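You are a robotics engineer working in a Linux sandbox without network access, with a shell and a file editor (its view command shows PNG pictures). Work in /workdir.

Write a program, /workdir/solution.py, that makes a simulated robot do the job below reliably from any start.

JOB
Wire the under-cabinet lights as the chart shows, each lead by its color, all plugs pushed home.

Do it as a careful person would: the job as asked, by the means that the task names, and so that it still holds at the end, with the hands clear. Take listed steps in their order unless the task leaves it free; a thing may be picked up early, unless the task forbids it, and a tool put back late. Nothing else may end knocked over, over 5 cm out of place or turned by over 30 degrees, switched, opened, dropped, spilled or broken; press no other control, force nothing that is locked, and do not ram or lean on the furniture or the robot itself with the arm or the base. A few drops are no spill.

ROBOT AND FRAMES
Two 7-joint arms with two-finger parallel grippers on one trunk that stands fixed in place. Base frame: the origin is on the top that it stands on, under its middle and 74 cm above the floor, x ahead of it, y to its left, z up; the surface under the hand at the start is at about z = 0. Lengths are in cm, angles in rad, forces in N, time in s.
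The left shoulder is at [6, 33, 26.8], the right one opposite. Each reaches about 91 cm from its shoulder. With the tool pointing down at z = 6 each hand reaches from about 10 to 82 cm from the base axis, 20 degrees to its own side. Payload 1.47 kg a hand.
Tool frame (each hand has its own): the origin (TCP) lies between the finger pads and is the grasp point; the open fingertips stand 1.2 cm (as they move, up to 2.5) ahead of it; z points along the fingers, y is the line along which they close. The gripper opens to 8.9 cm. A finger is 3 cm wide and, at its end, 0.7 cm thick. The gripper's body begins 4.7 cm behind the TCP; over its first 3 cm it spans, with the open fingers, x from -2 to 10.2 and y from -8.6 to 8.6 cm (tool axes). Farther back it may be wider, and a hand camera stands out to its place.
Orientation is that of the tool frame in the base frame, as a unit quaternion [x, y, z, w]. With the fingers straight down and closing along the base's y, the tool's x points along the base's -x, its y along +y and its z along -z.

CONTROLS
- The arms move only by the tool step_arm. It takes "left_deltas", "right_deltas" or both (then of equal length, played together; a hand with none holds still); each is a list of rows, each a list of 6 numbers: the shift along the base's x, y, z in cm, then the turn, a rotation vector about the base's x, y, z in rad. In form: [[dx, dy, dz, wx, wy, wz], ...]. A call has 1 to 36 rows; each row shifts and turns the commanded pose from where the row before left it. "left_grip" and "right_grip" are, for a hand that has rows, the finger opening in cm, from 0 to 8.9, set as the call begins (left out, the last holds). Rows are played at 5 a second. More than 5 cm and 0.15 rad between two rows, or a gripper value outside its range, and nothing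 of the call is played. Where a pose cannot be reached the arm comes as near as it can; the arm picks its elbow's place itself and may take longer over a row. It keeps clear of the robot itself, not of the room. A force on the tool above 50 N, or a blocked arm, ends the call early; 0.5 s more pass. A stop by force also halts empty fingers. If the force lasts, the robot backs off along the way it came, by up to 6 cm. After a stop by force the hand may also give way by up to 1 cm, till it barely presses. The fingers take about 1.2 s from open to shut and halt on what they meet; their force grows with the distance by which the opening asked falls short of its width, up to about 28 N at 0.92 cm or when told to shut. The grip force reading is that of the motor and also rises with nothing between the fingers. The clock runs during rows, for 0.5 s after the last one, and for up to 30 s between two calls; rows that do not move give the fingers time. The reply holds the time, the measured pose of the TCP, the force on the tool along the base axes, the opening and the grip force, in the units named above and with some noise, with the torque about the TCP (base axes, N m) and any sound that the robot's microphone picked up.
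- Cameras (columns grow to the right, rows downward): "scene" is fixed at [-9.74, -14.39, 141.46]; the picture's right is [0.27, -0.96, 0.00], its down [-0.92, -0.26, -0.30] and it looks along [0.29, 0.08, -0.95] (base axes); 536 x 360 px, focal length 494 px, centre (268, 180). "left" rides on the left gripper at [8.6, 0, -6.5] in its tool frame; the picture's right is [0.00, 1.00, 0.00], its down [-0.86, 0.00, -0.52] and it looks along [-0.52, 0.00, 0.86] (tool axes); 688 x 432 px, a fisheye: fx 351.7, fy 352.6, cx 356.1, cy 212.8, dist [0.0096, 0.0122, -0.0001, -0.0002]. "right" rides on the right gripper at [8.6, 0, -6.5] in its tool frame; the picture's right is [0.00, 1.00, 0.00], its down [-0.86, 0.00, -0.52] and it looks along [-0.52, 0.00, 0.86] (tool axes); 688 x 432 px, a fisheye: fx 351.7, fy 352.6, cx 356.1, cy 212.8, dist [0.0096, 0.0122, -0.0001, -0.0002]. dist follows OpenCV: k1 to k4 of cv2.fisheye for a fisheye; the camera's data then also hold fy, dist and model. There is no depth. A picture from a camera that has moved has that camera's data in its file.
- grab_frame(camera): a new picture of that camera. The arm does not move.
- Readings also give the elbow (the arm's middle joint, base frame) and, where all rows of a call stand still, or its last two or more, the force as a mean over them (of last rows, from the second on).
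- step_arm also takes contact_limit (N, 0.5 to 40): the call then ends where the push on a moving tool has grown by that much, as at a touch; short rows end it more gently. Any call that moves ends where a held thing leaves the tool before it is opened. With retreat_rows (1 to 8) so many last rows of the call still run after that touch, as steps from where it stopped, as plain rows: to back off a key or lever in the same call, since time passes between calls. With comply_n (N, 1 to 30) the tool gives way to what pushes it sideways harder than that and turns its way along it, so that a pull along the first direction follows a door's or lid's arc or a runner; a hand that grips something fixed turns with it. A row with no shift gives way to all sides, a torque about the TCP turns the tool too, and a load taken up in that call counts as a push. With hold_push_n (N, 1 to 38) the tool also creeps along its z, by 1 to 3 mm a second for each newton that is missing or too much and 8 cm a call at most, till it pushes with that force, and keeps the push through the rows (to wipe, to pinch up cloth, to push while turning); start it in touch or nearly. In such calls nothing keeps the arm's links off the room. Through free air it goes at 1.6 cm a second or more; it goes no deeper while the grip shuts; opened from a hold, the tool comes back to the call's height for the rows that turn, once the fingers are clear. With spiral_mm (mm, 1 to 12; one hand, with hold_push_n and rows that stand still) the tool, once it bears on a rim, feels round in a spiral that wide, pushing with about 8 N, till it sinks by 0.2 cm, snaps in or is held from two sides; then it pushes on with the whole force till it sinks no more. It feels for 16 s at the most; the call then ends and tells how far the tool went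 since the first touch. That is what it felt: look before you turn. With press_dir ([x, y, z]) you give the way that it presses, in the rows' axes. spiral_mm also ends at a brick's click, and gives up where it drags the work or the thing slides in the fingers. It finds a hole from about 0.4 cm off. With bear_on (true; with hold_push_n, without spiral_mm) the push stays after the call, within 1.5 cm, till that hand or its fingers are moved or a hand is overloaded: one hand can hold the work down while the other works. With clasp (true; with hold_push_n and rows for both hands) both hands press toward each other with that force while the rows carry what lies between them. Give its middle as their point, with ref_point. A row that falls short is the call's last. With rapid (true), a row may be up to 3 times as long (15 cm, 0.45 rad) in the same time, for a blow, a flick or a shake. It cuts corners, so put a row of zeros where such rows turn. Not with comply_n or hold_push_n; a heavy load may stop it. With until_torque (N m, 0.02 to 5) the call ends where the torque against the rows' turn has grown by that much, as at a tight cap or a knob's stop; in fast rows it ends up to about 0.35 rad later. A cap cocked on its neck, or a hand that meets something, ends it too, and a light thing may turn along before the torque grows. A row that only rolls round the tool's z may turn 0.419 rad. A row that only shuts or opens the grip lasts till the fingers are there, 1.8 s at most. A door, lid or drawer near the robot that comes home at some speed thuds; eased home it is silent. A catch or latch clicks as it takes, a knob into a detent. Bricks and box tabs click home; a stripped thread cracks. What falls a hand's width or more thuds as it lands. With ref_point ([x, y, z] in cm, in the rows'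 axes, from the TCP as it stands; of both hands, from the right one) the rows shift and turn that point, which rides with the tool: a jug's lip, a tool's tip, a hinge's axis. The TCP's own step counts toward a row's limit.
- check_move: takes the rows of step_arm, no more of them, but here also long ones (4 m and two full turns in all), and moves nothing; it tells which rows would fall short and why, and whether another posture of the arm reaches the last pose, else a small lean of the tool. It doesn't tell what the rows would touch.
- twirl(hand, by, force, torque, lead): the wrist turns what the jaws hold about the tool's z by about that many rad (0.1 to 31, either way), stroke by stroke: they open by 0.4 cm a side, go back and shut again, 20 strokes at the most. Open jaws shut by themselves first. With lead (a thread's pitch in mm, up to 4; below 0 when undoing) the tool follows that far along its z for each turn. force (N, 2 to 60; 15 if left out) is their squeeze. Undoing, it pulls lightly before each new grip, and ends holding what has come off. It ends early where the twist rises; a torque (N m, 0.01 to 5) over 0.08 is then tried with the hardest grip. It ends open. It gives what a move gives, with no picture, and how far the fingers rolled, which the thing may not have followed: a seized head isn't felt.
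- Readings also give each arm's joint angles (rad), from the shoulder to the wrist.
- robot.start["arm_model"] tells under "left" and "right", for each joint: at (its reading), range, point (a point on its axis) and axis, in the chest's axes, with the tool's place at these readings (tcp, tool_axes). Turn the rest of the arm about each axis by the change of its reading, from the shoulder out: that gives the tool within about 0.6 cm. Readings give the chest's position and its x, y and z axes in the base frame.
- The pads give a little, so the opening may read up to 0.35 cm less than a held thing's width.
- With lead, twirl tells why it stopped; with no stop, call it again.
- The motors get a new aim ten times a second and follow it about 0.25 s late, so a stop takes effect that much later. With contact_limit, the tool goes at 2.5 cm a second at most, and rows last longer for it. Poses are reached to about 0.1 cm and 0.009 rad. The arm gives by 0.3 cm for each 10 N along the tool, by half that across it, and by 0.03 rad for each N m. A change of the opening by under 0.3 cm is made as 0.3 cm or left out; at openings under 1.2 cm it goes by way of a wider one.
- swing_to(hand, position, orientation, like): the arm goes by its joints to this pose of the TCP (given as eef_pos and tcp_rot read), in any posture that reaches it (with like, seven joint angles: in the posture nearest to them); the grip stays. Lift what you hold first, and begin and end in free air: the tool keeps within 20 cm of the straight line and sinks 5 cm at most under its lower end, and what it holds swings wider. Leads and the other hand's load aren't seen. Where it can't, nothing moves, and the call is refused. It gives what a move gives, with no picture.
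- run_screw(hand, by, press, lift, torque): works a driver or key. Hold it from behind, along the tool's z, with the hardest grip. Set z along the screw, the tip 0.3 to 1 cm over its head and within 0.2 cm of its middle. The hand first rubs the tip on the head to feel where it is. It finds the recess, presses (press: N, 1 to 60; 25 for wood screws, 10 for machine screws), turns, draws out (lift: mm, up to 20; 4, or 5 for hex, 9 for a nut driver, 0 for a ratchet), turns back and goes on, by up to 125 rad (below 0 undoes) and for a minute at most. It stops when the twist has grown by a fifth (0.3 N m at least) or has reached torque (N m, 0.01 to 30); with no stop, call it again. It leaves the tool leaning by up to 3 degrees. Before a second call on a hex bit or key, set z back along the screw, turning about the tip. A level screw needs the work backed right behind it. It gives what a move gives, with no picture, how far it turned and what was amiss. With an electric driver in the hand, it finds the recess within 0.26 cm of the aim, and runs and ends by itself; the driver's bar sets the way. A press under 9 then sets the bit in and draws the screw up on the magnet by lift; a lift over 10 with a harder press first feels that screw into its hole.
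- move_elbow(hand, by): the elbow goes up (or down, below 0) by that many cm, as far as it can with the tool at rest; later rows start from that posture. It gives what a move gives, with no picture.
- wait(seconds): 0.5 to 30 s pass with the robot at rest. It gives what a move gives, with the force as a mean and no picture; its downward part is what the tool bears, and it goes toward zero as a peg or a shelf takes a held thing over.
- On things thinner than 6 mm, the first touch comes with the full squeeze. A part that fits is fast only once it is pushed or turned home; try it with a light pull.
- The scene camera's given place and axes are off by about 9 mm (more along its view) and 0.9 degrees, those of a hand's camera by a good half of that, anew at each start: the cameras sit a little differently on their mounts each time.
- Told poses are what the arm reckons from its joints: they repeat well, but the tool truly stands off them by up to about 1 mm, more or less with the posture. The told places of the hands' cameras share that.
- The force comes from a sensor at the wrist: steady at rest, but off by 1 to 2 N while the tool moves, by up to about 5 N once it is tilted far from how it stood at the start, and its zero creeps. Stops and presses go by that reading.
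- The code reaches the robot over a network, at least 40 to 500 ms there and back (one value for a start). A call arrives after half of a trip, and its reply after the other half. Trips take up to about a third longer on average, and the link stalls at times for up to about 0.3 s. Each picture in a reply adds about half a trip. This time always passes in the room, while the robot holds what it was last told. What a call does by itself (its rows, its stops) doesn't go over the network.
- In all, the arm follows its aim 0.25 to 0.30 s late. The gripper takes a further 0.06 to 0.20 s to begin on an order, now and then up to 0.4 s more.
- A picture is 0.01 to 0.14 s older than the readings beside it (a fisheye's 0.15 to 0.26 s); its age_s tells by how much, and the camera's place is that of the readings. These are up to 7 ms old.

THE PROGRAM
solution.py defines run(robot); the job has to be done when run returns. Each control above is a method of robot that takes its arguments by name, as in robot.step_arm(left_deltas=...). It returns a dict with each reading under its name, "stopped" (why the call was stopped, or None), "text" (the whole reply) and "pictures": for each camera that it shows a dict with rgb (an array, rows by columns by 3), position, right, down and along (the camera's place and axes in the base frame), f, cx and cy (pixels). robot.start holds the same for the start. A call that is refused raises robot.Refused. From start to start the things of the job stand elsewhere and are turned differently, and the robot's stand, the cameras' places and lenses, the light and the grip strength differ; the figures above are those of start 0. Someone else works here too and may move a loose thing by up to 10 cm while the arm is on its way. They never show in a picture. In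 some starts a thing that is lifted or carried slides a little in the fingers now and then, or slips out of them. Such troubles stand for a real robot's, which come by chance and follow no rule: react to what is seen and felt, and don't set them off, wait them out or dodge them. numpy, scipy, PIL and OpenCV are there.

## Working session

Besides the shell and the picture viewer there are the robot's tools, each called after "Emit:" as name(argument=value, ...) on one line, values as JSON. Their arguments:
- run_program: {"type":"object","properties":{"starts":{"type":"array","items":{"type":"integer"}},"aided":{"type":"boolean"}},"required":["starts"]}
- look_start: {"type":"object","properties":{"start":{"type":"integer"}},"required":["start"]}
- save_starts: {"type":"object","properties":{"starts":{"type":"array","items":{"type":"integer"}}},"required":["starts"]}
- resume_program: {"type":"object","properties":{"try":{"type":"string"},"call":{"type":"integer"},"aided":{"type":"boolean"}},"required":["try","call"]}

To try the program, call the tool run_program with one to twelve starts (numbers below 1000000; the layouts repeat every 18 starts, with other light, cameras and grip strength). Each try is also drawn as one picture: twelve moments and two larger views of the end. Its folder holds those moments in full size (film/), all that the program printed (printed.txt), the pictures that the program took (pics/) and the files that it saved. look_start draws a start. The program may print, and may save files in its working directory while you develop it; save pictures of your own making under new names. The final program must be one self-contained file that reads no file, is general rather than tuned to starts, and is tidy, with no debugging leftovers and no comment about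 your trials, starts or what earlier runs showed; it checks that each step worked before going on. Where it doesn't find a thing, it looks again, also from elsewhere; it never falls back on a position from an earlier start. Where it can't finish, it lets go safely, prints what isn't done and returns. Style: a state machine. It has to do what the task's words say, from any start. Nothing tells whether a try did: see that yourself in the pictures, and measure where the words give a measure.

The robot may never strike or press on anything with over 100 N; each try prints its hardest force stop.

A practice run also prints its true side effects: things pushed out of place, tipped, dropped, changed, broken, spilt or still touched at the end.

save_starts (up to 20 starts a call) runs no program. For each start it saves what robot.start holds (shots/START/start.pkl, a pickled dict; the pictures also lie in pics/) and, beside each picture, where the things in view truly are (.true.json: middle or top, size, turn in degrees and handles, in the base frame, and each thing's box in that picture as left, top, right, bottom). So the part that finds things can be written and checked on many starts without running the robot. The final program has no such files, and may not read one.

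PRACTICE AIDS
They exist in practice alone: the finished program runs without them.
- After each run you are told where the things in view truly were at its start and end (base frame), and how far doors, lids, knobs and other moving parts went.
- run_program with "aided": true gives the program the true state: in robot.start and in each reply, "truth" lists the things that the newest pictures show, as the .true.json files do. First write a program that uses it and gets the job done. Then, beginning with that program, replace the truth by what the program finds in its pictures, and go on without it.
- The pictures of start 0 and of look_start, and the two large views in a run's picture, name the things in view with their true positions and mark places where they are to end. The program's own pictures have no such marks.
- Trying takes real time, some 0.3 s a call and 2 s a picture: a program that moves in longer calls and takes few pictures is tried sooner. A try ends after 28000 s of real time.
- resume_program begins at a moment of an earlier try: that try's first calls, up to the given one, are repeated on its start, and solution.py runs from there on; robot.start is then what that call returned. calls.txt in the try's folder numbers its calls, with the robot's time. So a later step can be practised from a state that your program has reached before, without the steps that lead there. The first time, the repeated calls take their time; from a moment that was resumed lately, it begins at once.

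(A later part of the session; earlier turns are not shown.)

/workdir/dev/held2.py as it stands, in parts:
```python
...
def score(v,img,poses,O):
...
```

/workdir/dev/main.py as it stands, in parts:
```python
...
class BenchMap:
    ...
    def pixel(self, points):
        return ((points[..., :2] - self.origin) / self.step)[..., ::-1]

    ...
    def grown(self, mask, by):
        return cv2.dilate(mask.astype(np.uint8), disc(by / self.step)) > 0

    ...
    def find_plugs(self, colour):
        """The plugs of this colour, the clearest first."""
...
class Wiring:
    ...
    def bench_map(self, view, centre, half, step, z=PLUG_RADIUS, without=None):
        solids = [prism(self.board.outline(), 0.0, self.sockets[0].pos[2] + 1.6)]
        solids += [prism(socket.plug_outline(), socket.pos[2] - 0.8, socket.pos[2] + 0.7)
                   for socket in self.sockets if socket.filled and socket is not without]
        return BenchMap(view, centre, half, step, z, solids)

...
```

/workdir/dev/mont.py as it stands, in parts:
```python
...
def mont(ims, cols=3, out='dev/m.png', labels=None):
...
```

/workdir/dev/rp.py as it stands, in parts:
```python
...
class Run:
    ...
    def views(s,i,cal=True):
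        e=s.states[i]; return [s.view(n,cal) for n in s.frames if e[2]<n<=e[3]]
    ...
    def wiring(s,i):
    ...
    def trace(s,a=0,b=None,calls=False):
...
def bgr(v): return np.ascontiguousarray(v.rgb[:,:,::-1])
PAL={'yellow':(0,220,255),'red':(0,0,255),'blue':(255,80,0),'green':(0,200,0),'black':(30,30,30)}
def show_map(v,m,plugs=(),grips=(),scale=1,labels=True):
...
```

Emit:
run_program(starts=[220,221,222,223,224,225,226,227,228,229,230,231])

```text
start 220: the program ran to its end; ended at 672 s after 268 calls; force stops 0; side effects: none; picture: runs/021_start220/film.png
truly, at the start (base frame, cm): yellow lead middle [23.0, 38.3, 0.3]; yellow plug middle [34.7, 36.4, 0.6], turned -114.0 degrees; yellow plug middle [32.2, 30.9, 0.6], turned -114.0 degrees; black lead middle [25.5, 15.2, 0.3]; black plug middle [37.0, 17.4, 0.6], turned -94.0 degrees; black plug middle [36.6, 11.5, 0.6], turned -94.0 degrees; red lead middle [21.5, -5.6, 0.3]; red plug middle [31.8, 0.2, 0.6], turned -75.0 degrees; red plug middle [33.3, -5.7, 0.6], turned -75.0 degrees; blue lead middle [25.3, -13.0, 0.4]; blue plug middle [36.7, -15.9, 0.6], turned -118.0 degrees; blue plug middle [33.9, -21.2, 0.6], turned -119.0 degrees; green lead middle [17.8, -23.6, 0.3]; green plug middle [29.3, -26.1, 0.6], turned -117.0 degrees; green plug middle [26.5, -31.4, 0.6], turned -117.0 degrees; wiring chart middle [70.9, 2.0, 13.3], turned -90.0 degrees
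truly, at the end (base frame, cm): yellow lead middle [31.4, 22.3, 2.2]; yellow plug middle [41.1, 34.5, 3.3], turned -90.0 degrees; yellow plug middle [41.1, 10.1, 3.3], turned -91.0 degrees; black lead middle [30.0, 19.6, 1.6]; black plug middle [41.1, 24.5, 3.3], turned -90.0 degrees; black plug middle [41.1, 14.3, 3.3], turned -90.0 degrees; red lead middle [31.5, -0.4, 1.9]; red plug middle [41.1, 1.7, 3.3], turned -90.0 degrees; red plug middle [41.1, -8.0, 3.2], turned -90.0 degrees; blue lead middle [31.3, -5.5, 2.4]; blue plug middle [41.1, 5.9, 3.3], turned -89.0 degrees; blue plug middle [41.1, -16.9, 3.3], turned -90.0 degrees; green lead middle [29.9, -25.6, 1.8]; green plug middle [41.1, -21.1, 3.3], turned -90.0 degrees; green plug middle [41.1, -30.5, 3.3], turned -90.0 degrees; bumper holder middle [17.0, 87.2, 0.8], turned 0.0 degrees
All 10 plugs are home.
..... SagcP SagcP SagcP SagcP SagcP SagcP SagcP SagcP SagcP SagLD SagcP S I.

start 221: the program ran to its end; ended at 671 s after 253 calls; force stops 0; side effects: none; picture: runs/021_start221/film.png
truly, at the start (base frame, cm): yellow lead middle [23.4, 47.4, 0.3]; yellow plug middle [35.2, 47.4, 0.6], turned -105.0 degrees; yellow plug middle [33.6, 41.6, 0.6], turned -105.0 degrees; black lead middle [15.1, 19.5, 0.3]; black plug middle [26.3, 22.9, 0.6], turned -88.0 degrees; black plug middle [26.5, 16.9, 0.6], turned -88.0 degrees; red lead middle [23.8, 3.4, 0.4]; red plug middle [31.3, 12.3, 0.6], turned -55.0 degrees; red plug middle [35.0, 7.5, 0.6], turned -54.0 degrees; blue lead middle [22.9, 1.0, 0.5]; blue plug middle [35.1, 3.3, 0.7], turned -91.0 degrees; blue plug middle [33.4, -2.8, 0.6], turned -91.0 degrees; green lead middle [16.1, -12.1, 0.3]; green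 plug middle [27.8, -10.4, 0.6], turned -97.0 degrees; green plug middle [27.1, -16.4, 0.6], turned -97.0 degrees; wiring chart middle [70.9, 12.0, 13.3], turned -90.0 degrees
truly, at the end (base frame, cm): yellow lead middle [31.4, 32.2, 2.2]; yellow plug middle [41.1, 44.5, 3.3], turned -90.0 degrees; yellow plug middle [41.1, 20.1, 3.2], turned -90.0 degrees; black lead middle [30.0, 29.3, 1.6]; black plug middle [41.1, 34.5, 3.3], turned -90.0 degrees; black plug middle [41.1, 24.3, 3.3], turned -90.0 degrees; red lead middle [29.9, 7.3, 1.6]; red plug middle [41.1, 11.7, 3.3], turned -90.0 degrees; red plug middle [41.1, 2.0, 3.3], turned -90.0 degrees; blue lead middle [31.2, 4.5, 1.8]; blue plug middle [41.1, 15.9, 3.3], turned -90.0 degrees; blue plug middle [41.1, -6.9, 3.2], turned -90.0 degrees; green lead middle [29.9, -15.7, 1.7]; green plug middle [41.1, -11.1, 3.3], turned -90.0 degrees; green plug middle [41.1, -20.5, 3.3], turned -90.0 degrees
All 10 plugs are home.
..... SagcP SagcP SagcP SagcP SagcP SagcP SagcP SagcP SagcP SagcP S I.

start 222: the program ran to its end; ended at 608 s after 255 calls; force stops 0; side effects: none; picture: runs/021_start222/film.png
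truly, at the start (base frame, cm): yellow lead middle [15.9, 21.8, 0.3]; yellow plug middle [27.5, 24.1, 0.6], turned -93.0 degrees; yellow plug middle [27.2, 18.1, 0.6], turned -93.0 degrees; black lead middle [26.0, 14.3, 0.3]; black plug middle [37.5, 17.2, 0.6], turned -92.0 degrees; black plug middle [37.3, 11.2, 0.6], turned -92.0 degrees; red lead middle [21.5, -4.3, 0.3]; red plug middle [31.8, 0.9, 0.6], turned -79.0 degrees; red plug middle [33.5, -4.8, 0.6], turned -79.0 degrees; blue lead middle [17.5, -10.7, 0.4]; blue plug middle [28.7, -14.6, 0.6], turned -123.0 degrees; blue plug middle [25.2, -19.3, 0.6], turned -124.0 degrees; green lead middle [23.7, -41.4, 0.3]; green plug middle [34.3, -36.3, 0.6], turned -79.0 degrees; green plug middle [35.4, -42.2, 0.6], turned -79.0 degrees; wiring chart middle [70.9, -8.0, 13.3], turned -90.0 degrees
truly, at the end (base frame, cm): yellow lead middle [31.4, 12.3, 2.2]; yellow plug middle [41.1, 24.5, 3.3], turned -90.0 degrees; yellow plug middle [41.1, 0.1, 3.3], turned -90.0 degrees; black lead middle [30.0, 9.0, 1.7]; black plug middle [41.1, 14.5, 3.3], turned -90.0 degrees; black plug middle [41.1, 4.3, 3.3], turned -90.0 degrees; red lead middle [32.2, -16.7, 1.5]; red plug middle [41.1, -8.4, 3.2], turned -89.0 degrees; red plug middle [41.1, -18.0, 3.2], turned -91.0 degrees; blue lead middle [31.1, -15.6, 2.1]; blue plug middle [41.1, -4.1, 3.3], turned -90.0 degrees; blue plug middle [41.1, -26.9, 3.3], turned -90.0 degrees; green lead middle [29.9, -35.7, 1.8]; green plug middle [41.1, -31.1, 3.3], turned -90.0 degrees; green plug middle [41.1, -40.5, 3.3], turned -90.0 degrees; bumper holder middle [17.0, 77.2, 0.8], turned 0.0 degrees
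All 10 plugs are home.
..... SagcP SagcP SagcP SagcP SagcP SagcP SagcP SagcP SagcP SagcP S I.

start 223: the program ran to its end; ended at 561 s after 254 calls; force stops 0; side effects: none; picture: runs/021_start223/film.png
truly, at the start (base frame, cm): yellow lead middle [23.9, 33.9, 0.3]; yellow plug middle [34.8, 38.3, 0.6], turned -82.0 degrees; yellow plug middle [35.6, 32.4, 0.6], turned -82.0 degrees; black lead middle [19.0, 20.2, 0.3]; black plug middle [30.6, 18.2, 0.6], turned -115.0 degrees; black plug middle [28.0, 12.7, 0.6], turned -115.0 degrees; red lead middle [22.2, -3.0, 0.3]; red plug middle [33.3, 1.2, 0.6], turned -84.0 degrees; red plug middle [33.9, -4.8, 0.6], turned -84.0 degrees; blue lead middle [19.5, -18.0, 0.4]; blue plug middle [26.4, -7.8, 0.7], turned -49.0 degrees; blue plug middle [31.5, -15.6, 0.7], turned -61.0 degrees; green lead middle [24.1, -18.4, 0.4]; green plug middle [35.1, -22.7, 0.6], turned -126.0 degrees; green plug middle [31.6, -27.6, 0.6], turned -125.0 degrees; wiring chart middle [71.3, 0.6, 13.3], turned -89.0 degrees
truly, at the end (base frame, cm): yellow lead middle [31.4, 22.3, 2.1]; yellow plug middle [41.1, 34.5, 3.3], turned -90.0 degrees; yellow plug middle [41.1, 10.1, 3.3], turned -90.0 degrees; black lead middle [30.0, 19.5, 1.6]; black plug middle [41.1, 24.5, 3.2], turned -90.0 degrees; black plug middle [41.1, 14.3, 3.3], turned -90.0 degrees; red lead middle [29.9, -2.5, 1.6]; red plug middle [41.1, 1.7, 3.3], turned -90.0 degrees; red plug middle [41.1, -8.0, 3.3], turned -90.0 degrees; blue lead middle [31.6, -7.2, 2.0]; blue plug middle [41.1, 5.9, 3.2], turned -89.0 degrees; blue plug middle [41.1, -16.9, 3.2], turned -90.0 degrees; green lead middle [31.0, -22.1, 1.8]; green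 plug middle [41.1, -21.1, 3.2], turned -90.0 degrees; green plug middle [41.1, -30.5, 3.3], turned -90.0 degrees; bumper holder middle [17.0, 87.2, 0.8], turned 0.0 degrees
All 10 plugs are home.
..... SagcP SagcP SagcP SagcP SagcP SagcP SagcP SagcP SagcP SagcP S I.

start 224: the program ran to its end; ended at 705 s after 272 calls; force stops 0; side effects: none; picture: runs/021_start224/film.png
truly, at the start (base frame, cm): yellow lead middle [26.4, 33.0, 0.3]; yellow plug middle [37.1, 38.0, 0.6], turned -79.0 degrees; yellow plug middle [38.2, 32.1, 0.6], turned -79.0 degrees; black lead middle [22.2, 18.4, 0.3]; black plug middle [33.7, 16.0, 0.6], turned -116.0 degrees; black plug middle [31.1, 10.7, 0.6], turned -116.0 degrees; red lead middle [21.8, -0.3, 0.3]; red plug middle [33.3, 2.6, 0.6], turned -90.0 degrees; red plug middle [33.2, -3.4, 0.6], turned -90.0 degrees; blue lead middle [17.7, -9.4, 0.3]; blue plug middle [29.4, -7.5, 0.6], turned -95.0 degrees; blue plug middle [28.8, -13.4, 0.6], turned -95.0 degrees; green lead middle [15.5, -21.7, 0.3]; green plug middle [27.3, -22.2, 0.6], turned -107.0 degrees; green plug middle [25.5, -27.9, 0.6], turned -107.0 degrees; wiring chart middle [71.3, 5.3, 13.3], turned -90.0 degrees
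truly, at the end (base frame, cm): yellow lead middle [31.5, 22.3, 2.1]; yellow plug middle [41.1, 34.5, 3.3], turned -90.0 degrees; yellow plug middle [41.1, 10.1, 3.2], turned -90.0 degrees; black lead middle [30.0, 19.5, 1.6]; black plug middle [41.1, 24.5, 3.2], turned -90.0 degrees; black plug middle [41.1, 14.3, 3.2], turned -90.0 degrees; red lead middle [29.9, -2.7, 1.6]; red plug middle [41.1, 1.7, 3.2], turned -90.0 degrees; red plug middle [41.1, -8.0, 3.2], turned -90.0 degrees; blue lead middle [31.2, -5.5, 2.1]; blue plug middle [41.1, 5.9, 3.3], turned -90.0 degrees; blue plug middle [41.1, -16.9, 3.3], turned -90.0 degrees; green lead middle [29.9, -25.6, 1.7]; green plug middle [41.1, -21.1, 3.2], turned -90.0 degrees; green plug middle [41.1, -30.5, 3.3], turned -90.0 degrees; bumper holder middle [17.0, 87.2, 0.8], turned 0.0 degrees
All 10 plugs are home.
..... SagcP SagcP SagcP SagcP SagcP SagcP SagcP SagcP SagcP SagLD SagcP S I.

start 225: the program ran to its end; ended at 662 s after 249 calls; force stops 0; side effects: none; picture: runs/021_start225/film.png
truly, at the start (base frame, cm): yellow lead middle [25.6, 40.9, 0.3]; yellow plug middle [37.4, 41.6, 0.6], turned -101.0 degrees; yellow plug middle [36.2, 35.7, 0.6], turned -101.0 degrees; black lead middle [22.7, 31.2, 0.3]; black plug middle [34.5, 32.1, 0.6], turned -101.0 degrees; black plug middle [33.4, 26.2, 0.6], turned -101.0 degrees; red lead middle [24.9, 11.7, 0.3]; red plug middle [35.1, 17.7, 0.6], turned -74.0 degrees; red plug middle [36.7, 11.9, 0.6], turned -74.0 degrees; blue lead middle [19.8, -4.3, 0.4]; blue plug middle [30.8, 0.2, 0.6], turned -84.0 degrees; blue plug middle [31.5, -5.8, 0.6], turned -83.0 degrees; green lead middle [25.7, -7.7, 0.3];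 green plug middle [36.5, -12.5, 0.6], turned -129.0 degrees; green plug middle [32.7, -17.2, 0.6], turned -127.0 degrees; wiring chart middle [70.9, 12.0, 13.3], turned -90.0 degrees
truly, at the end (base frame, cm): yellow lead middle [31.5, 32.3, 2.1]; yellow plug middle [41.1, 44.5, 3.2], turned -90.0 degrees; yellow plug middle [41.1, 20.1, 3.3], turned -90.0 degrees; black lead middle [30.0, 29.0, 1.6]; black plug middle [41.1, 34.5, 3.2], turned -90.0 degrees; black plug middle [41.1, 24.3, 3.2], turned -90.0 degrees; red lead middle [29.9, 6.9, 1.6]; red plug middle [41.1, 11.7, 3.3], turned -90.0 degrees; red plug middle [41.1, 2.0, 3.2], turned -90.0 degrees; blue lead middle [31.2, 4.6, 2.0]; blue plug middle [41.1, 15.9, 3.2], turned -90.0 degrees; blue plug middle [41.1, -6.9, 3.2], turned -90.0 degrees; green lead middle [29.9, -16.0, 1.6]; green plug middle [41.1, -11.1, 3.2], turned -90.0 degrees; green plug middle [41.1, -20.5, 3.2], turned -90.0 degrees
All 10 plugs are home.
..... SagcP SagcP SagcP SagcP SagcP SagcP SagcP SagcP SagcP SagcP S I.

start 226: the program ran to its end; ended at 687 s after 274 calls; force stops 0; side effects: none; picture: runs/021_start226/film.png
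truly, at the start (base frame, cm): yellow lead middle [13.2, 16.4, 0.3]; yellow plug middle [24.8, 18.8, 0.6], turned -93.0 degrees; yellow plug middle [24.5, 12.8, 0.6], turned -93.0 degrees; black lead middle [13.4, 7.1, 0.4]; black plug middle [25.0, 9.6, 0.6], turned -92.0 degrees; black plug middle [24.6, 3.6, 0.7], turned -93.0 degrees; red lead middle [21.5, -0.8, 0.3]; red plug middle [32.3, -5.6, 0.6], turned -129.0 degrees; red plug middle [28.6, -10.3, 0.6], turned -129.0 degrees; blue lead middle [21.4, -20.9, 0.3]; blue plug middle [32.5, -18.5, 0.6], turned -95.0 degrees; blue plug middle [33.1, -24.5, 0.6], turned -94.0 degrees; green lead middle [13.6, -20.9, 0.4]; green plug middle [25.4, -19.1, 0.6], turned -96.0 degrees; green plug middle [24.5, -25.0, 0.6], turned -92.0 degrees; wiring chart middle [65.9, -3.0, 13.3], turned -90.0 degrees
truly, at the end (base frame, cm): yellow lead middle [26.5, 17.3, 1.7]; yellow plug middle [36.1, 29.5, 3.3], turned -90.0 degrees; yellow plug middle [36.1, 5.1, 3.3], turned -91.0 degrees; black lead middle [24.9, 14.6, 1.7]; black plug middle [36.1, 19.5, 3.2], turned -90.0 degrees; black plug middle [36.1, 9.3, 3.3], turned -90.0 degrees; red lead middle [24.9, -8.2, 1.6]; red plug middle [36.1, -3.3, 3.3], turned -90.0 degrees; red plug middle [36.1, -13.0, 3.2], turned -90.0 degrees; blue lead middle [26.1, -10.6, 2.1]; blue plug middle [36.1, 0.9, 3.3], turned -89.0 degrees; blue plug middle [36.1, -21.9, 3.2], turned -90.0 degrees; green lead middle [24.9, -31.0, 1.7]; green plug middle [36.1, -26.1, 3.2], turned -90.0 degrees; green plug middle [36.1, -35.5, 3.3], turned -90.0 degrees; bumper holder middle [12.0, 82.2, 0.8], turned 0.0 degrees
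All 10 plugs are home.
..... SagcP SagcP SagcP SagcP SagcP SagcP SagcP SagcP SagLD SagcP SagcP S I.

start 227: the program ran to its end; ended at 566 s after 253 calls; force stops 0; side effects: none; picture: runs/021_start227/film.png
truly, at the start (base frame, cm): yellow lead middle [23.7, 31.9, 0.3]; yellow plug middle [35.3, 29.7, 0.6], turned -115.0 degrees; yellow plug middle [32.7, 24.3, 0.6], turned -115.0 degrees; black lead middle [24.4, 17.9, 0.3]; black plug middle [36.1, 18.7, 0.6], turned -101.0 degrees; black plug middle [35.0, 12.8, 0.6], turned -101.0 degrees; red lead middle [22.0, -2.9, 0.3]; red plug middle [29.4, 6.3, 0.6], turned -53.0 degrees; red plug middle [32.9, 1.5, 0.6], turned -53.0 degrees; blue lead middle [20.2, -13.4, 0.3]; blue plug middle [33.4, -13.3, 0.6], turned -96.0 degrees; blue plug middle [29.1, -16.8, 0.6], turned -84.0 degrees; green lead middle [22.5, -23.2, 0.3]; green plug middle [33.2, -26.8, 0.6], turned -123.0 degrees; green plug middle [30.8, -32.2, 0.6], turned -127.0 degrees; wiring chart middle [70.9, 2.0, 13.3], turned -90.0 degrees
truly, at the end (base frame, cm): yellow lead middle [31.5, 22.4, 2.0]; yellow plug middle [41.1, 34.5, 3.2], turned -90.0 degrees; yellow plug middle [41.1, 10.1, 3.3], turned -90.0 degrees; black lead middle [30.0, 19.0, 1.6]; black plug middle [41.1, 24.5, 3.2], turned -90.0 degrees; black plug middle [41.1, 14.3, 3.2], turned -90.0 degrees; red lead middle [29.9, -3.1, 1.7]; red plug middle [41.1, 1.7, 3.3], turned -90.0 degrees; red plug middle [41.1, -8.0, 3.2], turned -90.0 degrees; blue lead middle [31.2, -5.5, 1.7]; blue plug middle [41.1, 5.9, 3.3], turned -89.0 degrees; blue plug middle [41.1, -16.9, 3.2], turned -90.0 degrees; green lead middle [29.9, -25.6,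 1.7]; green plug middle [41.1, -21.1, 3.2], turned -90.0 degrees; green plug middle [41.1, -30.5, 3.3], turned -90.0 degrees; bumper holder middle [17.0, 87.2, 0.8], turned 0.0 degrees
All 10 plugs are home.
..... SagcP SagcP SagcP SagcP SagcP SagcP SagcP SagcP SagcP SagcP S I.

start 228: the program ran to its end; ended at 695 s after 262 calls; force stops 0; side effects: none; picture: runs/021_start228/film.png
truly, at the start (base frame, cm): yellow lead middle [23.8, 35.8, 0.3]; yellow plug middle [35.0, 32.4, 0.6], turned -122.0 degrees; yellow plug middle [31.9, 27.3, 0.6], turned -122.0 degrees; black lead middle [20.2, 7.3, 0.6]; black plug middle [28.4, 15.9, 0.6], turned -57.0 degrees; black plug middle [31.4, 10.6, 0.7], turned -59.0 degrees; red lead middle [26.3, 5.9, 0.4]; red plug middle [37.8, 3.6, 0.6], turned -115.0 degrees; red plug middle [35.3, -1.8, 0.6], turned -116.0 degrees; blue lead middle [18.7, -6.7, 0.3]; blue plug middle [30.5, -6.0, 0.6], turned -101.0 degrees; blue plug middle [29.3, -11.9, 0.6], turned -101.0 degrees; green lead middle [25.7, -25.0, 0.3]; green plug middle [37.2, -22.7, 0.6], turned -94.0 degrees; green plug middle [36.9, -28.7, 0.6], turned -94.0 degrees; wiring chart middle [70.9, 2.0, 13.3], turned -90.0 degrees
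truly, at the end (base frame, cm): yellow lead middle [31.5, 22.6, 2.1]; yellow plug middle [41.1, 34.5, 3.3], turned -90.0 degrees; yellow plug middle [41.1, 10.1, 3.3], turned -91.0 degrees; black lead middle [30.0, 18.6, 1.5]; black plug middle [41.1, 24.5, 3.3], turned -90.0 degrees; black plug middle [41.1, 14.3, 3.2], turned -90.0 degrees; red lead middle [33.9, 6.0, 4.5]; red plug middle [40.5, 9.9, 0.6], turned -125.0 degrees; red plug middle [41.0, -7.9, 3.2], turned -92.0 degrees; blue lead middle [31.2, -5.5, 1.7]; blue plug middle [41.1, 5.9, 3.2], turned -90.0 degrees; blue plug middle [41.1, -16.9, 3.3], turned -90.0 degrees; green lead middle [29.9, -25.7, 1.7]; green plug middle [41.1, -21.1, 3.2], turned -90.0 degrees; green plug middle [41.1, -30.5, 3.3], turned -90.0 degrees; bumper holder middle [17.0, 87.2, 0.8], turned 0.0 degrees
Not done: red in socket 6; the plugs that are left could not be found or taken.
..... SagcP SagcP SagcP SagcP SagcP SagcP SagcP SagcP SagcP Sa Sa Sa Sa Sa Sa S.

start 229: the program ran to its end; ended at 771 s after 288 calls; force stops 0; side effects: none; picture: runs/021_start229/film.png
truly, at the start (base frame, cm): yellow lead middle [22.6, 18.2, 0.3]; yellow plug middle [32.2, 24.9, 0.6], turned -70.0 degrees; yellow plug middle [34.3, 19.3, 0.6], turned -70.0 degrees; black lead middle [25.9, 6.6, 0.3]; black plug middle [36.8, 11.1, 0.6], turned -83.0 degrees; black plug middle [37.6, 5.1, 0.6], turned -83.0 degrees; red lead middle [23.6, -8.5, 0.4]; red plug middle [32.3, -0.1, 0.6], turned -60.0 degrees; red plug middle [34.5, -5.0, 0.6], turned -59.0 degrees; blue lead middle [24.4, -18.4, 0.5]; blue plug middle [36.0, -18.9, 0.6], turned -105.0 degrees; blue plug middle [34.6, -24.7, 0.6],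 turned -106.0 degrees; green lead middle [23.8, -37.4, 0.3]; green plug middle [34.2, -32.0, 0.6], turned -78.0 degrees; green plug middle [35.5, -37.9, 0.6], turned -78.0 degrees; wiring chart middle [70.9, -3.0, 13.3], turned -90.0 degrees
truly, at the end (base frame, cm): yellow lead middle [31.4, 17.4, 2.1]; yellow plug middle [41.1, 29.5, 3.2], turned -90.0 degrees; yellow plug middle [41.1, 5.1, 3.2], turned -91.0 degrees; black lead middle [30.0, 14.0, 1.6]; black plug middle [41.1, 19.5, 3.3], turned -90.0 degrees; black plug middle [41.1, 9.3, 3.2], turned -90.0 degrees; red lead middle [31.7, -5.4, 1.9]; red plug middle [41.1, -3.3, 3.2], turned -90.0 degrees; red plug middle [41.1, -13.0, 3.2], turned -90.0 degrees; blue lead middle [31.3, -10.5, 2.3]; blue plug middle [41.1, 0.9, 3.3], turned -89.0 degrees; blue plug middle [41.1, -21.9, 3.3], turned -90.0 degrees; green lead middle [29.9, -30.6, 1.7]; green plug middle [41.1, -26.1, 3.3], turned -90.0 degrees; green plug middle [41.1, -35.5, 3.3], turned -90.0 degrees; bumper holder middle [17.0, 82.2, 0.8], turned 0.0 degrees
All 10 plugs are home.
..... SagcP SagcP SagcP SagcP SagcP SagcP SagcP SagcP SagcP SagLD SagcP S I.

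start 230: the program ran to its end; ended at 585 s after 250 calls; force stops 0; side effects: none; picture: runs/021_start230/film.png
truly, at the start (base frame, cm): yellow lead middle [25.2, 34.4, 0.3]; yellow plug middle [32.6, 43.6, 0.6], turned -53.0 degrees; yellow plug middle [36.2, 38.8, 0.6], turned -53.0 degrees; black lead middle [21.2, 16.8, 0.4]; black plug middle [29.8, 24.7, 0.6], turned -60.0 degrees; black plug middle [32.7, 19.6, 0.6], turned -64.0 degrees; red lead middle [20.7, 10.3, 0.3]; red plug middle [32.0, 12.2, 0.6], turned -96.0 degrees; red plug middle [32.2, 6.5, 0.6], turned -95.0 degrees; blue lead middle [22.6, -0.7, 0.3]; blue plug middle [34.0, 2.2, 0.6], turned -91.0 degrees; blue plug middle [34.0, -3.8, 0.6], turned -91.0 degrees; green lead middle [12.4, -10.3, 0.3]; green plug middle [24.2, -10.0, 0.6], turned -104.0 degrees; green plug middle [22.8, -15.9, 0.6], turned -104.0 degrees; wiring chart middle [71.2, 14.2, 13.3], turned -89.0 degrees
truly, at the end (base frame, cm): yellow lead middle [31.4, 32.3, 2.2]; yellow plug middle [41.1, 44.5, 3.3], turned -89.0 degrees; yellow plug middle [41.1, 20.1, 3.3], turned -90.0 degrees; black lead middle [29.9, 29.5, 1.7]; black plug middle [41.1, 34.5, 3.3], turned -90.0 degrees; black plug middle [41.1, 24.3, 3.3], turned -90.0 degrees; red lead middle [29.9, 7.4, 1.5]; red plug middle [41.1, 11.7, 3.2], turned -90.0 degrees; red plug middle [41.1, 2.0, 3.2], turned -90.0 degrees; blue lead middle [31.2, 4.5, 2.0]; blue plug middle [41.1, 15.9, 3.2], turned -90.0 degrees; blue plug middle [41.1, -6.9, 3.2], turned -90.0 degrees; green lead middle [29.9, -15.7, 1.8]; green plug middle [41.1, -11.1, 3.2], turned -90.0 degrees; green plug middle [41.1, -20.5, 3.3], turned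 -90.0 degrees
All 10 plugs are home.
..... SagcP SagcP SagcP SagcP SagcP SagcP SagcP SagcP SagcP SagcP S I.

start 231: the program ran to its end; ended at 618 s after 272 calls; force stops 0; side effects: none; picture: runs/021_start231/film.png
truly, at the start (base frame, cm): yellow lead middle [22.0, 16.5, 0.3]; yellow plug middle [29.9, 25.2, 0.6], turned -55.0 degrees; yellow plug middle [33.3, 20.3, 0.6], turned -56.0 degrees; black lead middle [19.2, 7.7, 0.4]; black plug middle [28.5, 14.8, 0.6], turned -66.0 degrees; black plug middle [30.9, 9.4, 0.6], turned -69.0 degrees; red lead middle [26.2, -8.9, 0.3]; red plug middle [36.9, -3.8, 0.6], turned -79.0 degrees; red plug middle [38.0, -9.7, 0.6], turned -79.0 degrees; blue lead middle [26.3, -27.5, 0.4]; blue plug middle [35.0, -19.2, 0.6], turned -59.0 degrees; blue plug middle [37.5, -24.7, 0.6], turned -61.0 degrees; green lead middle [22.6, -33.2, 0.3]; green plug middle [33.9, -35.4, 0.6], turned -115.0 degrees; green plug middle [32.3, -40.1, 0.6], turned -113.0 degrees; wiring chart middle [71.4, -1.8, 13.3], turned -90.0 degrees
truly, at the end (base frame, cm): yellow lead middle [31.4, 17.4, 2.1]; yellow plug middle [41.1, 29.5, 3.3], turned -90.0 degrees; yellow plug middle [41.1, 5.1, 3.3], turned -91.0 degrees; black lead middle [30.0, 14.0, 1.6]; black plug middle [41.1, 19.5, 3.3], turned -90.0 degrees; black plug middle [41.1, 9.3, 3.2], turned -90.0 degrees; red lead middle [29.9, -8.3, 1.6]; red plug middle [41.1, -3.3, 3.3], turned -90.0 degrees; red plug middle [41.1, -13.0, 3.2], turned -90.0 degrees; blue lead middle [31.1, -10.5, 2.1]; blue plug middle [41.1, 0.9, 3.2], turned -89.0 degrees; blue plug middle [41.1, -21.9, 3.3], turned -90.0 degrees; green lead middle [29.9,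 -31.1, 1.7]; green plug middle [41.1, -26.1, 3.2], turned -90.0 degrees; green plug middle [41.1, -35.5, 3.3], turned -90.0 degrees; bumper holder middle [17.0, 82.2, 0.8], turned 0.0 degrees
All 10 plugs are home.
..... SagcP SagcP SagcP SagcP SagcP SagcP SagcP SagcP SagLD SagcP SagcP S I.
```

View /workdir/runs/021_start228/film.png

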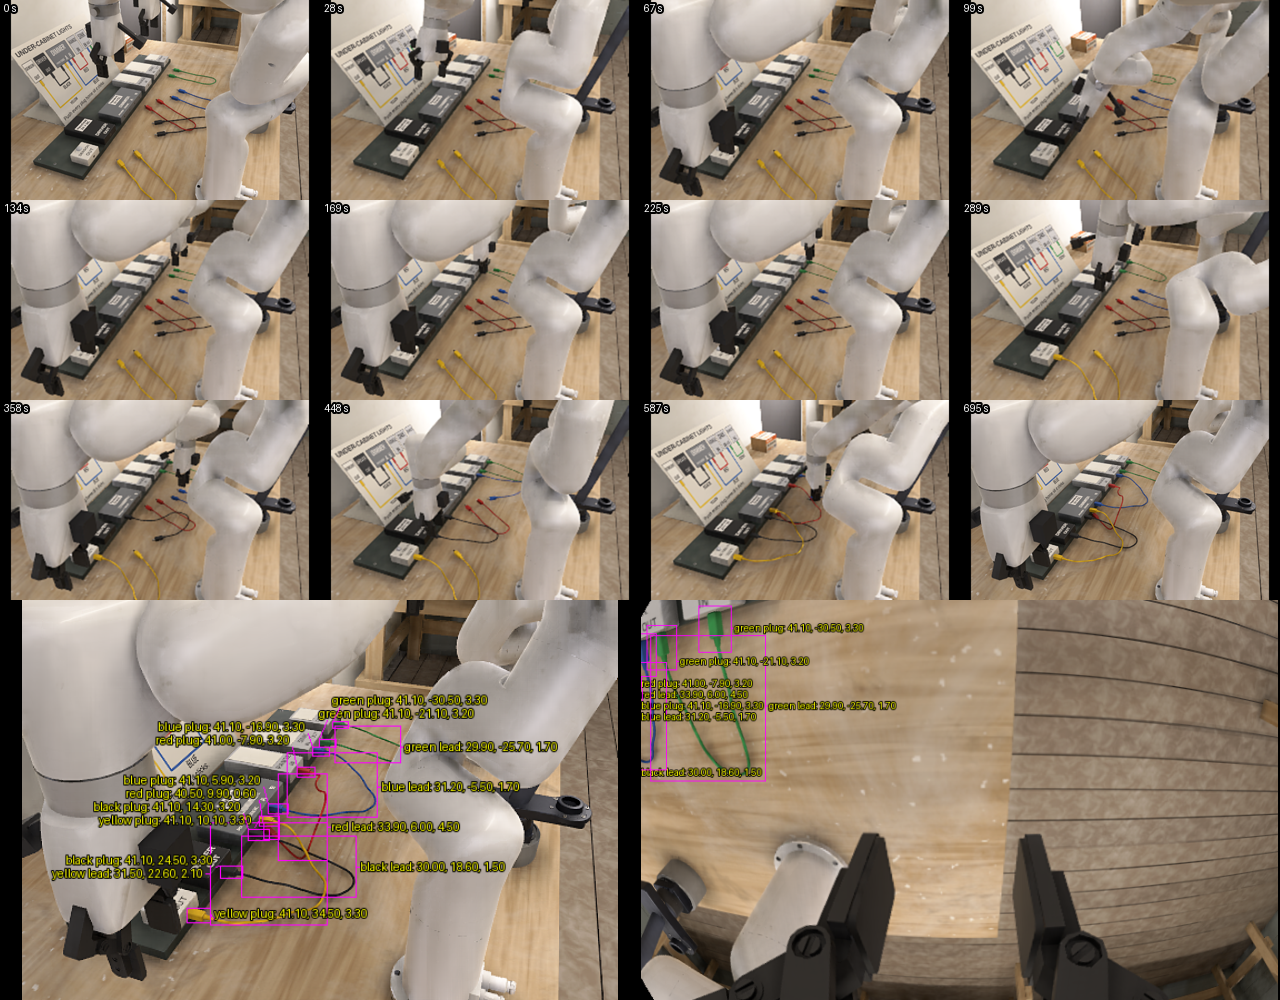

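```bash
cd /workdir && python - <<'E'
import sys; sys.path.insert(0,'dev')
from rp import *
r=Run('021_start228')
r.trace(5)
E
cat dev/mont.py
```

```text
5 survey [53-56] approach right green [ 37.3  -22.74] h-0.09 sc1.18 ->y-21.1 firm -0.6 z2.70 c0.02
6 approach [56-58] grasp right green [ 37.3  -22.74] h-0.09 sc1.18 ->y-21.1 firm -0.6 z2.70 c0.02
7 grasp [58-63] carry 
8 carry [63-66] push_home 
9 push_home [66-74] survey 
10 survey [74-77] approach right green [ 37.   -28.82] h-0.09 sc1.11 ->y-30.5 firm -0.6 z2.70 c0.03
11 approach [77-79] grasp right green [ 37.   -28.82] h-0.09 sc1.11 ->y-30.5 firm -0.6 z2.70 c0.03
12 grasp [79-83] carry 
13 carry [83-86] push_home 
14 push_home [86-93] survey 
15 survey [93-96] approach left yellow [34.9  32.42] h5.73 sc1.20 ->y34.5 firm -0.6 z2.70 c0.03
16 approach [96-98] grasp left yellow [34.9  32.42] h5.73 sc1.20 ->y34.5 firm -0.6 z2.70 c0.03
17 grasp [98-102] carry 
18 carry [102-105] push_home 
19 push_home [105-113] survey 
20 survey [113-116] approach left black [31.3  10.64] h0.55 sc1.15 ->y14.3 firm -0.6 z2.70 c0.02
21 approach [116-118] grasp left black [31.3  10.64] h0.55 sc1.15 ->y14.3 firm -0.6 z2.70 c0.02
22 grasp [118-123] carry 
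23 carry [123-126] push_home 
24 push_home [126-133] survey 
25 survey [133-136] approach right blue [ 29.2  -11.82] h6.08 sc1.23 ->y-16.9 firm -0.6 z2.70 c0.03
26 approach [136-138] grasp right blue [ 29.2  -11.82] h6.08 sc1.23 ->y-16.9 firm -0.6 z2.70 c0.03
27 grasp [138-142] carry 
28 carry [142-145] push_home 
29 push_home [145-152] survey 
30 survey [152-155] approach left black [28.3  18.37] h0.76 sc1.17 ->y24.5 firm -0.6 z2.70 c0.04
31 approach [155-157] grasp left black [28.3  18.37] h0.76 sc1.17 ->y24.5 firm -0.6 z2.70 c0.04
32 grasp [157-161] carry 
33 carry [161-164] push_home 
34 push_home [164-171] survey 
35 survey [171-174] approach left yellow [31.7  27.27] h5.76 sc1.15 ->y10.1 firm -0.6 z2.70 c0.05
36 approach [174-176] grasp left yellow [31.7  27.27] h5.76 sc1.15 ->y10.1 firm -0.6 z2.70 c0.05
37 grasp [176-181] carry 
38 carry [181-184] push_home 
39 push_home [184-191] survey 
40 survey [191-194] approach right red [35.2  -1.58] h5.73 sc1.23 ->y-8.0 firm -0.6 z2.70 c0.03
41 approach [194-196] grasp right red [35.2  -1.58] h5.73 sc1.23 ->y-8.0 firm -0.6 z2.70 c0.03
42 grasp [196-201] carry 
43 carry [201-204] push_home 
44 push_home [204-211] survey 
45 survey [211-214] approach left blue [31.3  -5.56] h0.64 sc1.10 ->y5.9 firm -0.6 z2.70 c0.05
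46 approach [214-216] grasp left blue [31.3  -5.56] h0.64 sc1.10 ->y5.9 firm -1.0 z2.70 c0.25
47 grasp [216-221] carry 
48 carry [221-224] push_home 
49 push_home [224-231] survey 
50 survey [231-234] approach left red [40.4   9.99] h5.70 sc0.82 ->y1.7 cord -11.8 z2.65 c19.95
51 approach [234-236] survey 
52 survey [236-239] approach left red [40.3  10.11] h5.73 sc0.68 ->y1.7 cord -7.3 z2.65 c16.91
53 approach [239-241] survey 
54 survey [241-244] approach left red [40.4  10.03] h5.70 sc0.77 ->y1.7 cord -6.8 z2.65 c20.05
55 approach [244-246] survey 
56 survey [246-249] approach left red [40.5   9.92] h5.67 sc0.86 ->y1.7 cord -11.8 z2.65 c22.21
57 approach [249-251] survey 
58 survey [251-254] approach left red [40.4  10.08] h5.70 sc0.81 ->y1.7 cord -8.3 z2.65 c20.68
59 approach [254-256] survey 
60 survey [256-259] approach left red [40.3  10.08] h5.67 sc0.68 ->y1.7 cord -8.3 z2.65 c12.40
61 approach [259-261] survey 
62 survey [261-261] finish 
63 finish [261-262] None 
import sys, cv2, numpy as np
def mont(ims, cols=3, out='dev/m.png', labels=None):
    h=max(i.shape[0] for i in ims); w=max(i.shape[1] for i in ims)
    rows=(len(ims)+cols-1)//cols
    M=np.zeros((rows*h,cols*w,3),np.uint8)
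    for k,i in enumerate(ims):
        if i.ndim==2: i=np.dstack([i]*3)
        r,c=divmod(k,cols)
        M[r*h:r*h+i.shape[0],c*w:c*w+i.shape[1]]=i
        if labels: cv2.putText(M,str(labels[k]),(c*w+3,r*h+14),0,0.5,(0,255,255),1)
    cv2.imwrite(out,M)
if __name__=='__main__':
    fs=sys.argv[2:]
    mont([np.ascontiguousarray(cv2.imread(f)[::-1,::-1]) for f in fs],int(sys.argv[1]),labels=[f.split('/')[-1] for f in fs])
```

```bash
cd /workdir && python - <<'E'
import sys; sys.path.insert(0,'dev')
from rp import *
r=Run('021_start228'); ims=[];lab=[]
for i in (15,20,25,30,35,40,45,50):
    w=r.wiring(i); v=r.views(i)[0]; m=w.bench_map(v,(30,7),(15,19),0.08)
    ims.append(show_map(v,m,m.find_plugs('red'),[],1,False)[0]); lab.append(i)
mont(ims,4,labels=lab)
ims=[]
for i in (51,53,55,57):
    ims+= [bgr(v)[::-1,::-1].copy() for v in r.views(i)]
mont(ims,2,out='dev/m2.png')
E
```

```text
(no output)
```

View /workdir/dev/m.png

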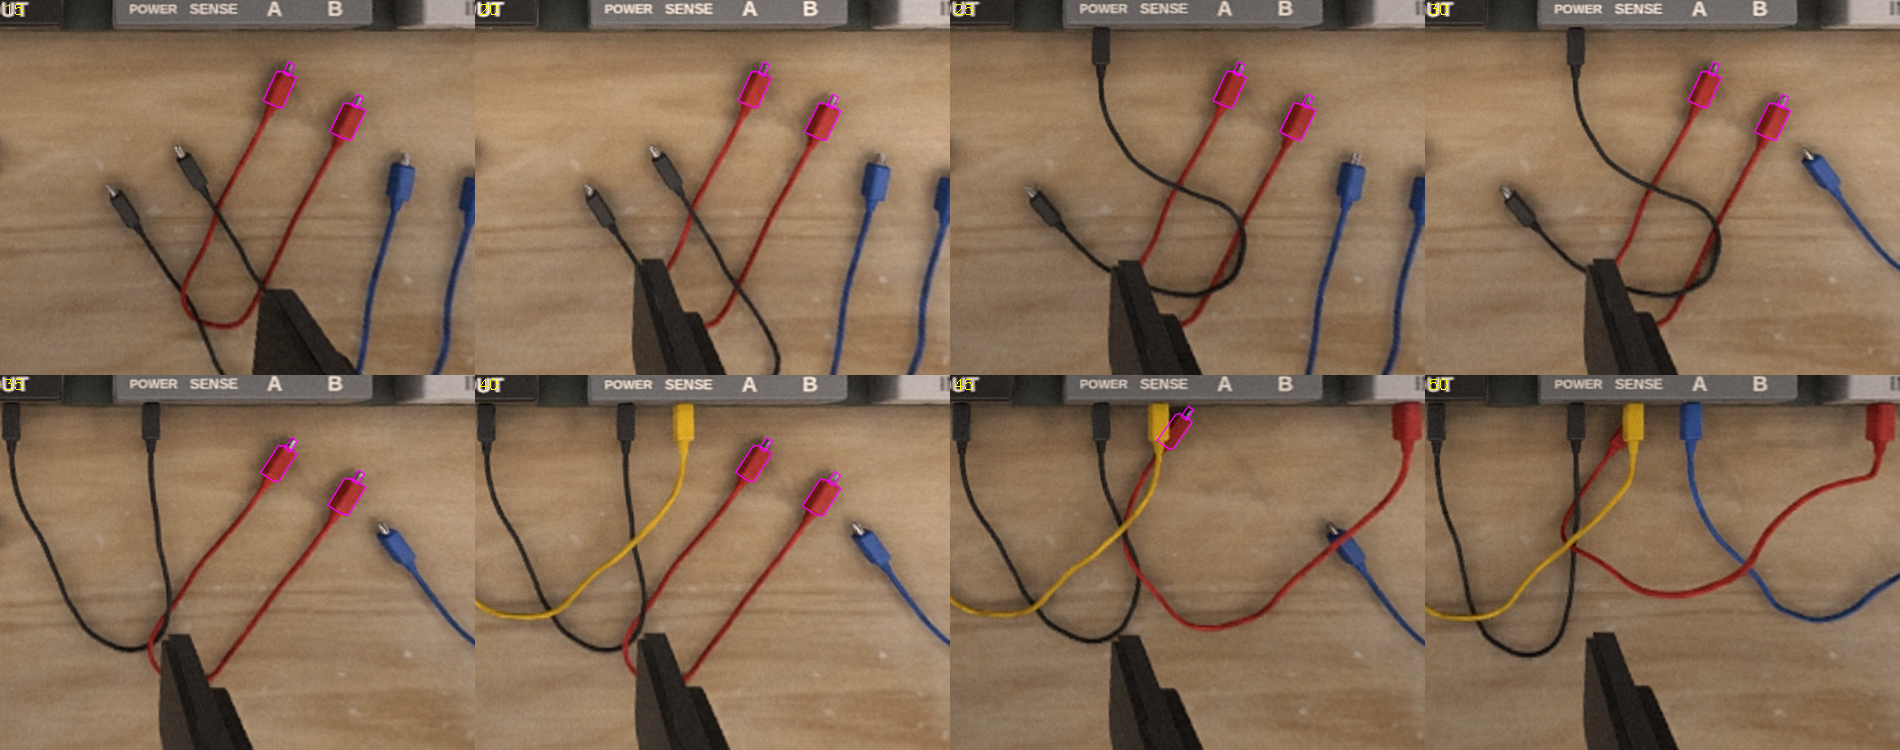

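View /workdir/dev/m2.png

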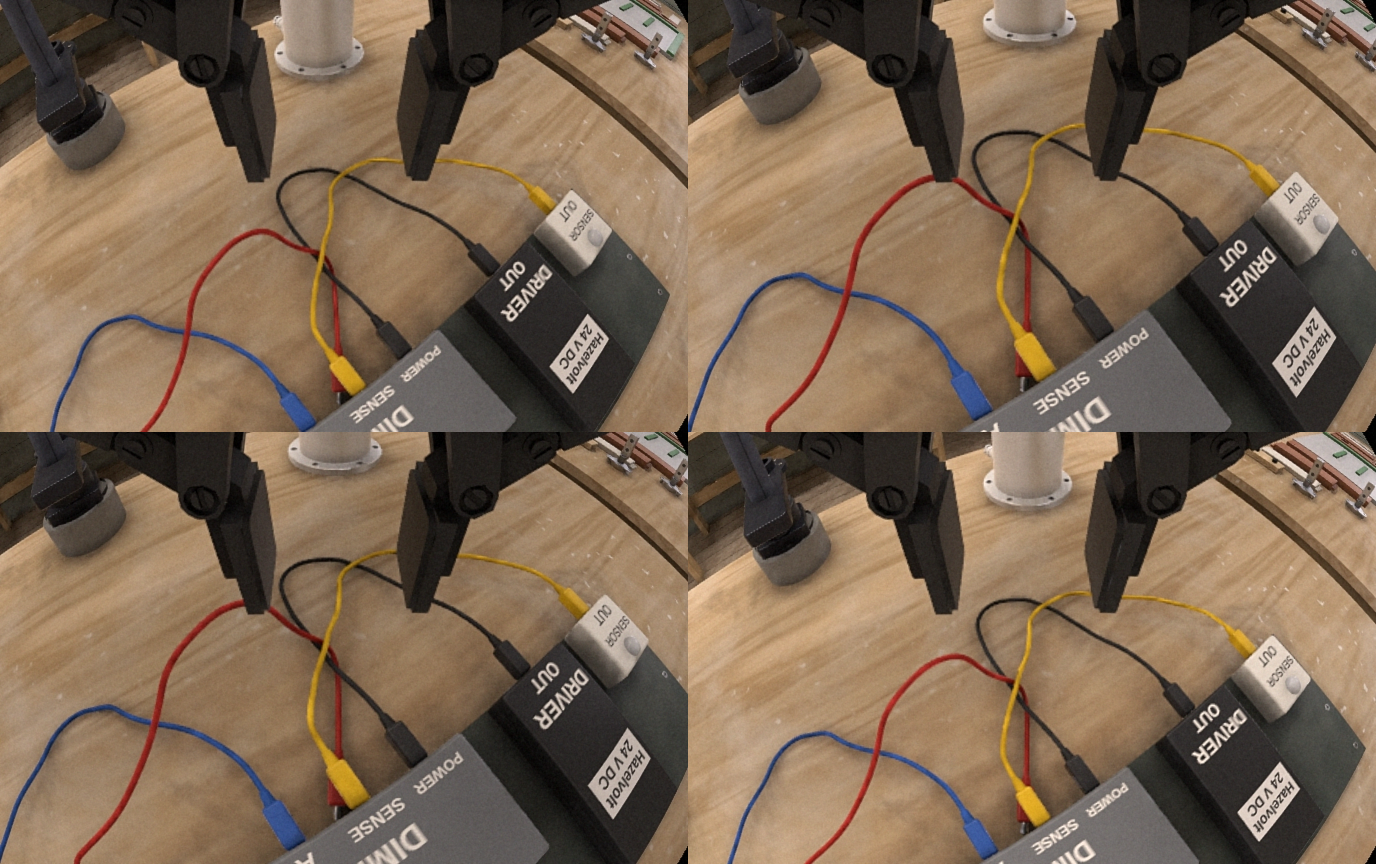

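```bash
cd /workdir && cat > dev/top.py <<'E'
import sys; sys.path.insert(0,'dev')
from rp import *
from copy import copy
def merge(maps):
    top=copy(maps[0]); top.eye=np.array([0,0,1e6])
    heights=np.arange(0.2,9,0.2)
    def lifted(bench,layer,z):
        s=(bench.eye[2]-bench.z)/(bench.eye[2]-z)
        M=np.c_[s*np.eye(2),(1-s)*bench.pixel(bench.eye)]
        return cv2.warpAffine(layer,M,top.shape[::-1],flags=cv2.INTER_LINEAR|cv2.WARP_INVERSE_MAP)
    top.masks={};top.heights={};top.score={}
    for c in maps[0].masks:
        layers=[cv2.GaussianBlur(np.dstack([b.masks[c],b.bench&~b.grown(b.masks[c],0.1)]).astype(np.float32),(0,0),1.0) for b in maps]
        best=np.full(top.shape,-9.,np.float32); h=np.zeros(top.shape,np.float32)
        for z in heights:
            t=sum(lifted(b,l,z) for b,l in zip(maps,layers))
            sc=t[...,0]-2*t[...,1]
            h[sc>best]=z; best=np.maximum(best,sc)
        top.score[c]=best; top.masks[c]=best>2.0; top.heights[c]=h
    return top
if __name__=='__main__':
    r=Run(sys.argv[1]); st=list(map(int,sys.argv[2:])); w=r.wiring(st[0])
    t=time.time()
    maps=[w.bench_map(v,(28,w.board.middle[1]),(19,55),0.1) for i in st for v in r.views(i)]
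    print(time.time()-t,[m.eye for m in maps]); top=merge(maps); print(time.time()-t)
    lab=np.full((*top.shape,3),190,np.uint8); H=lab.copy()
    for c,k in top.masks.items():
        lab[k]=PAL[c]; H[k]=cv2.applyColorMap((top.heights[c]*28).astype(np.uint8),cv2.COLORMAP_JET)[k]
    S=np.clip(np.max(list(top.score.values()),0)*40,0,255).astype(np.uint8)
    mont([cv2.resize(x[::-1,::-1],None,fx=1.3,fy=1.3,interpolation=cv2.INTER_NEAREST) for x in (lab,H,S)],1)
E
python dev/top.py 021_start228 52 54 56
```

```text
0.8082334995269775 [array([34.19, 27.19, 34.32]), array([ 34.04, -23.29,  33.64]), array([42.33, 14.13, 28.66]), array([ 42.01, -10.37,  28.09]), array([32.27, 17.07, 39.97]), array([ 32.  , -13.28,  39.31])]
3.4803898334503174
```

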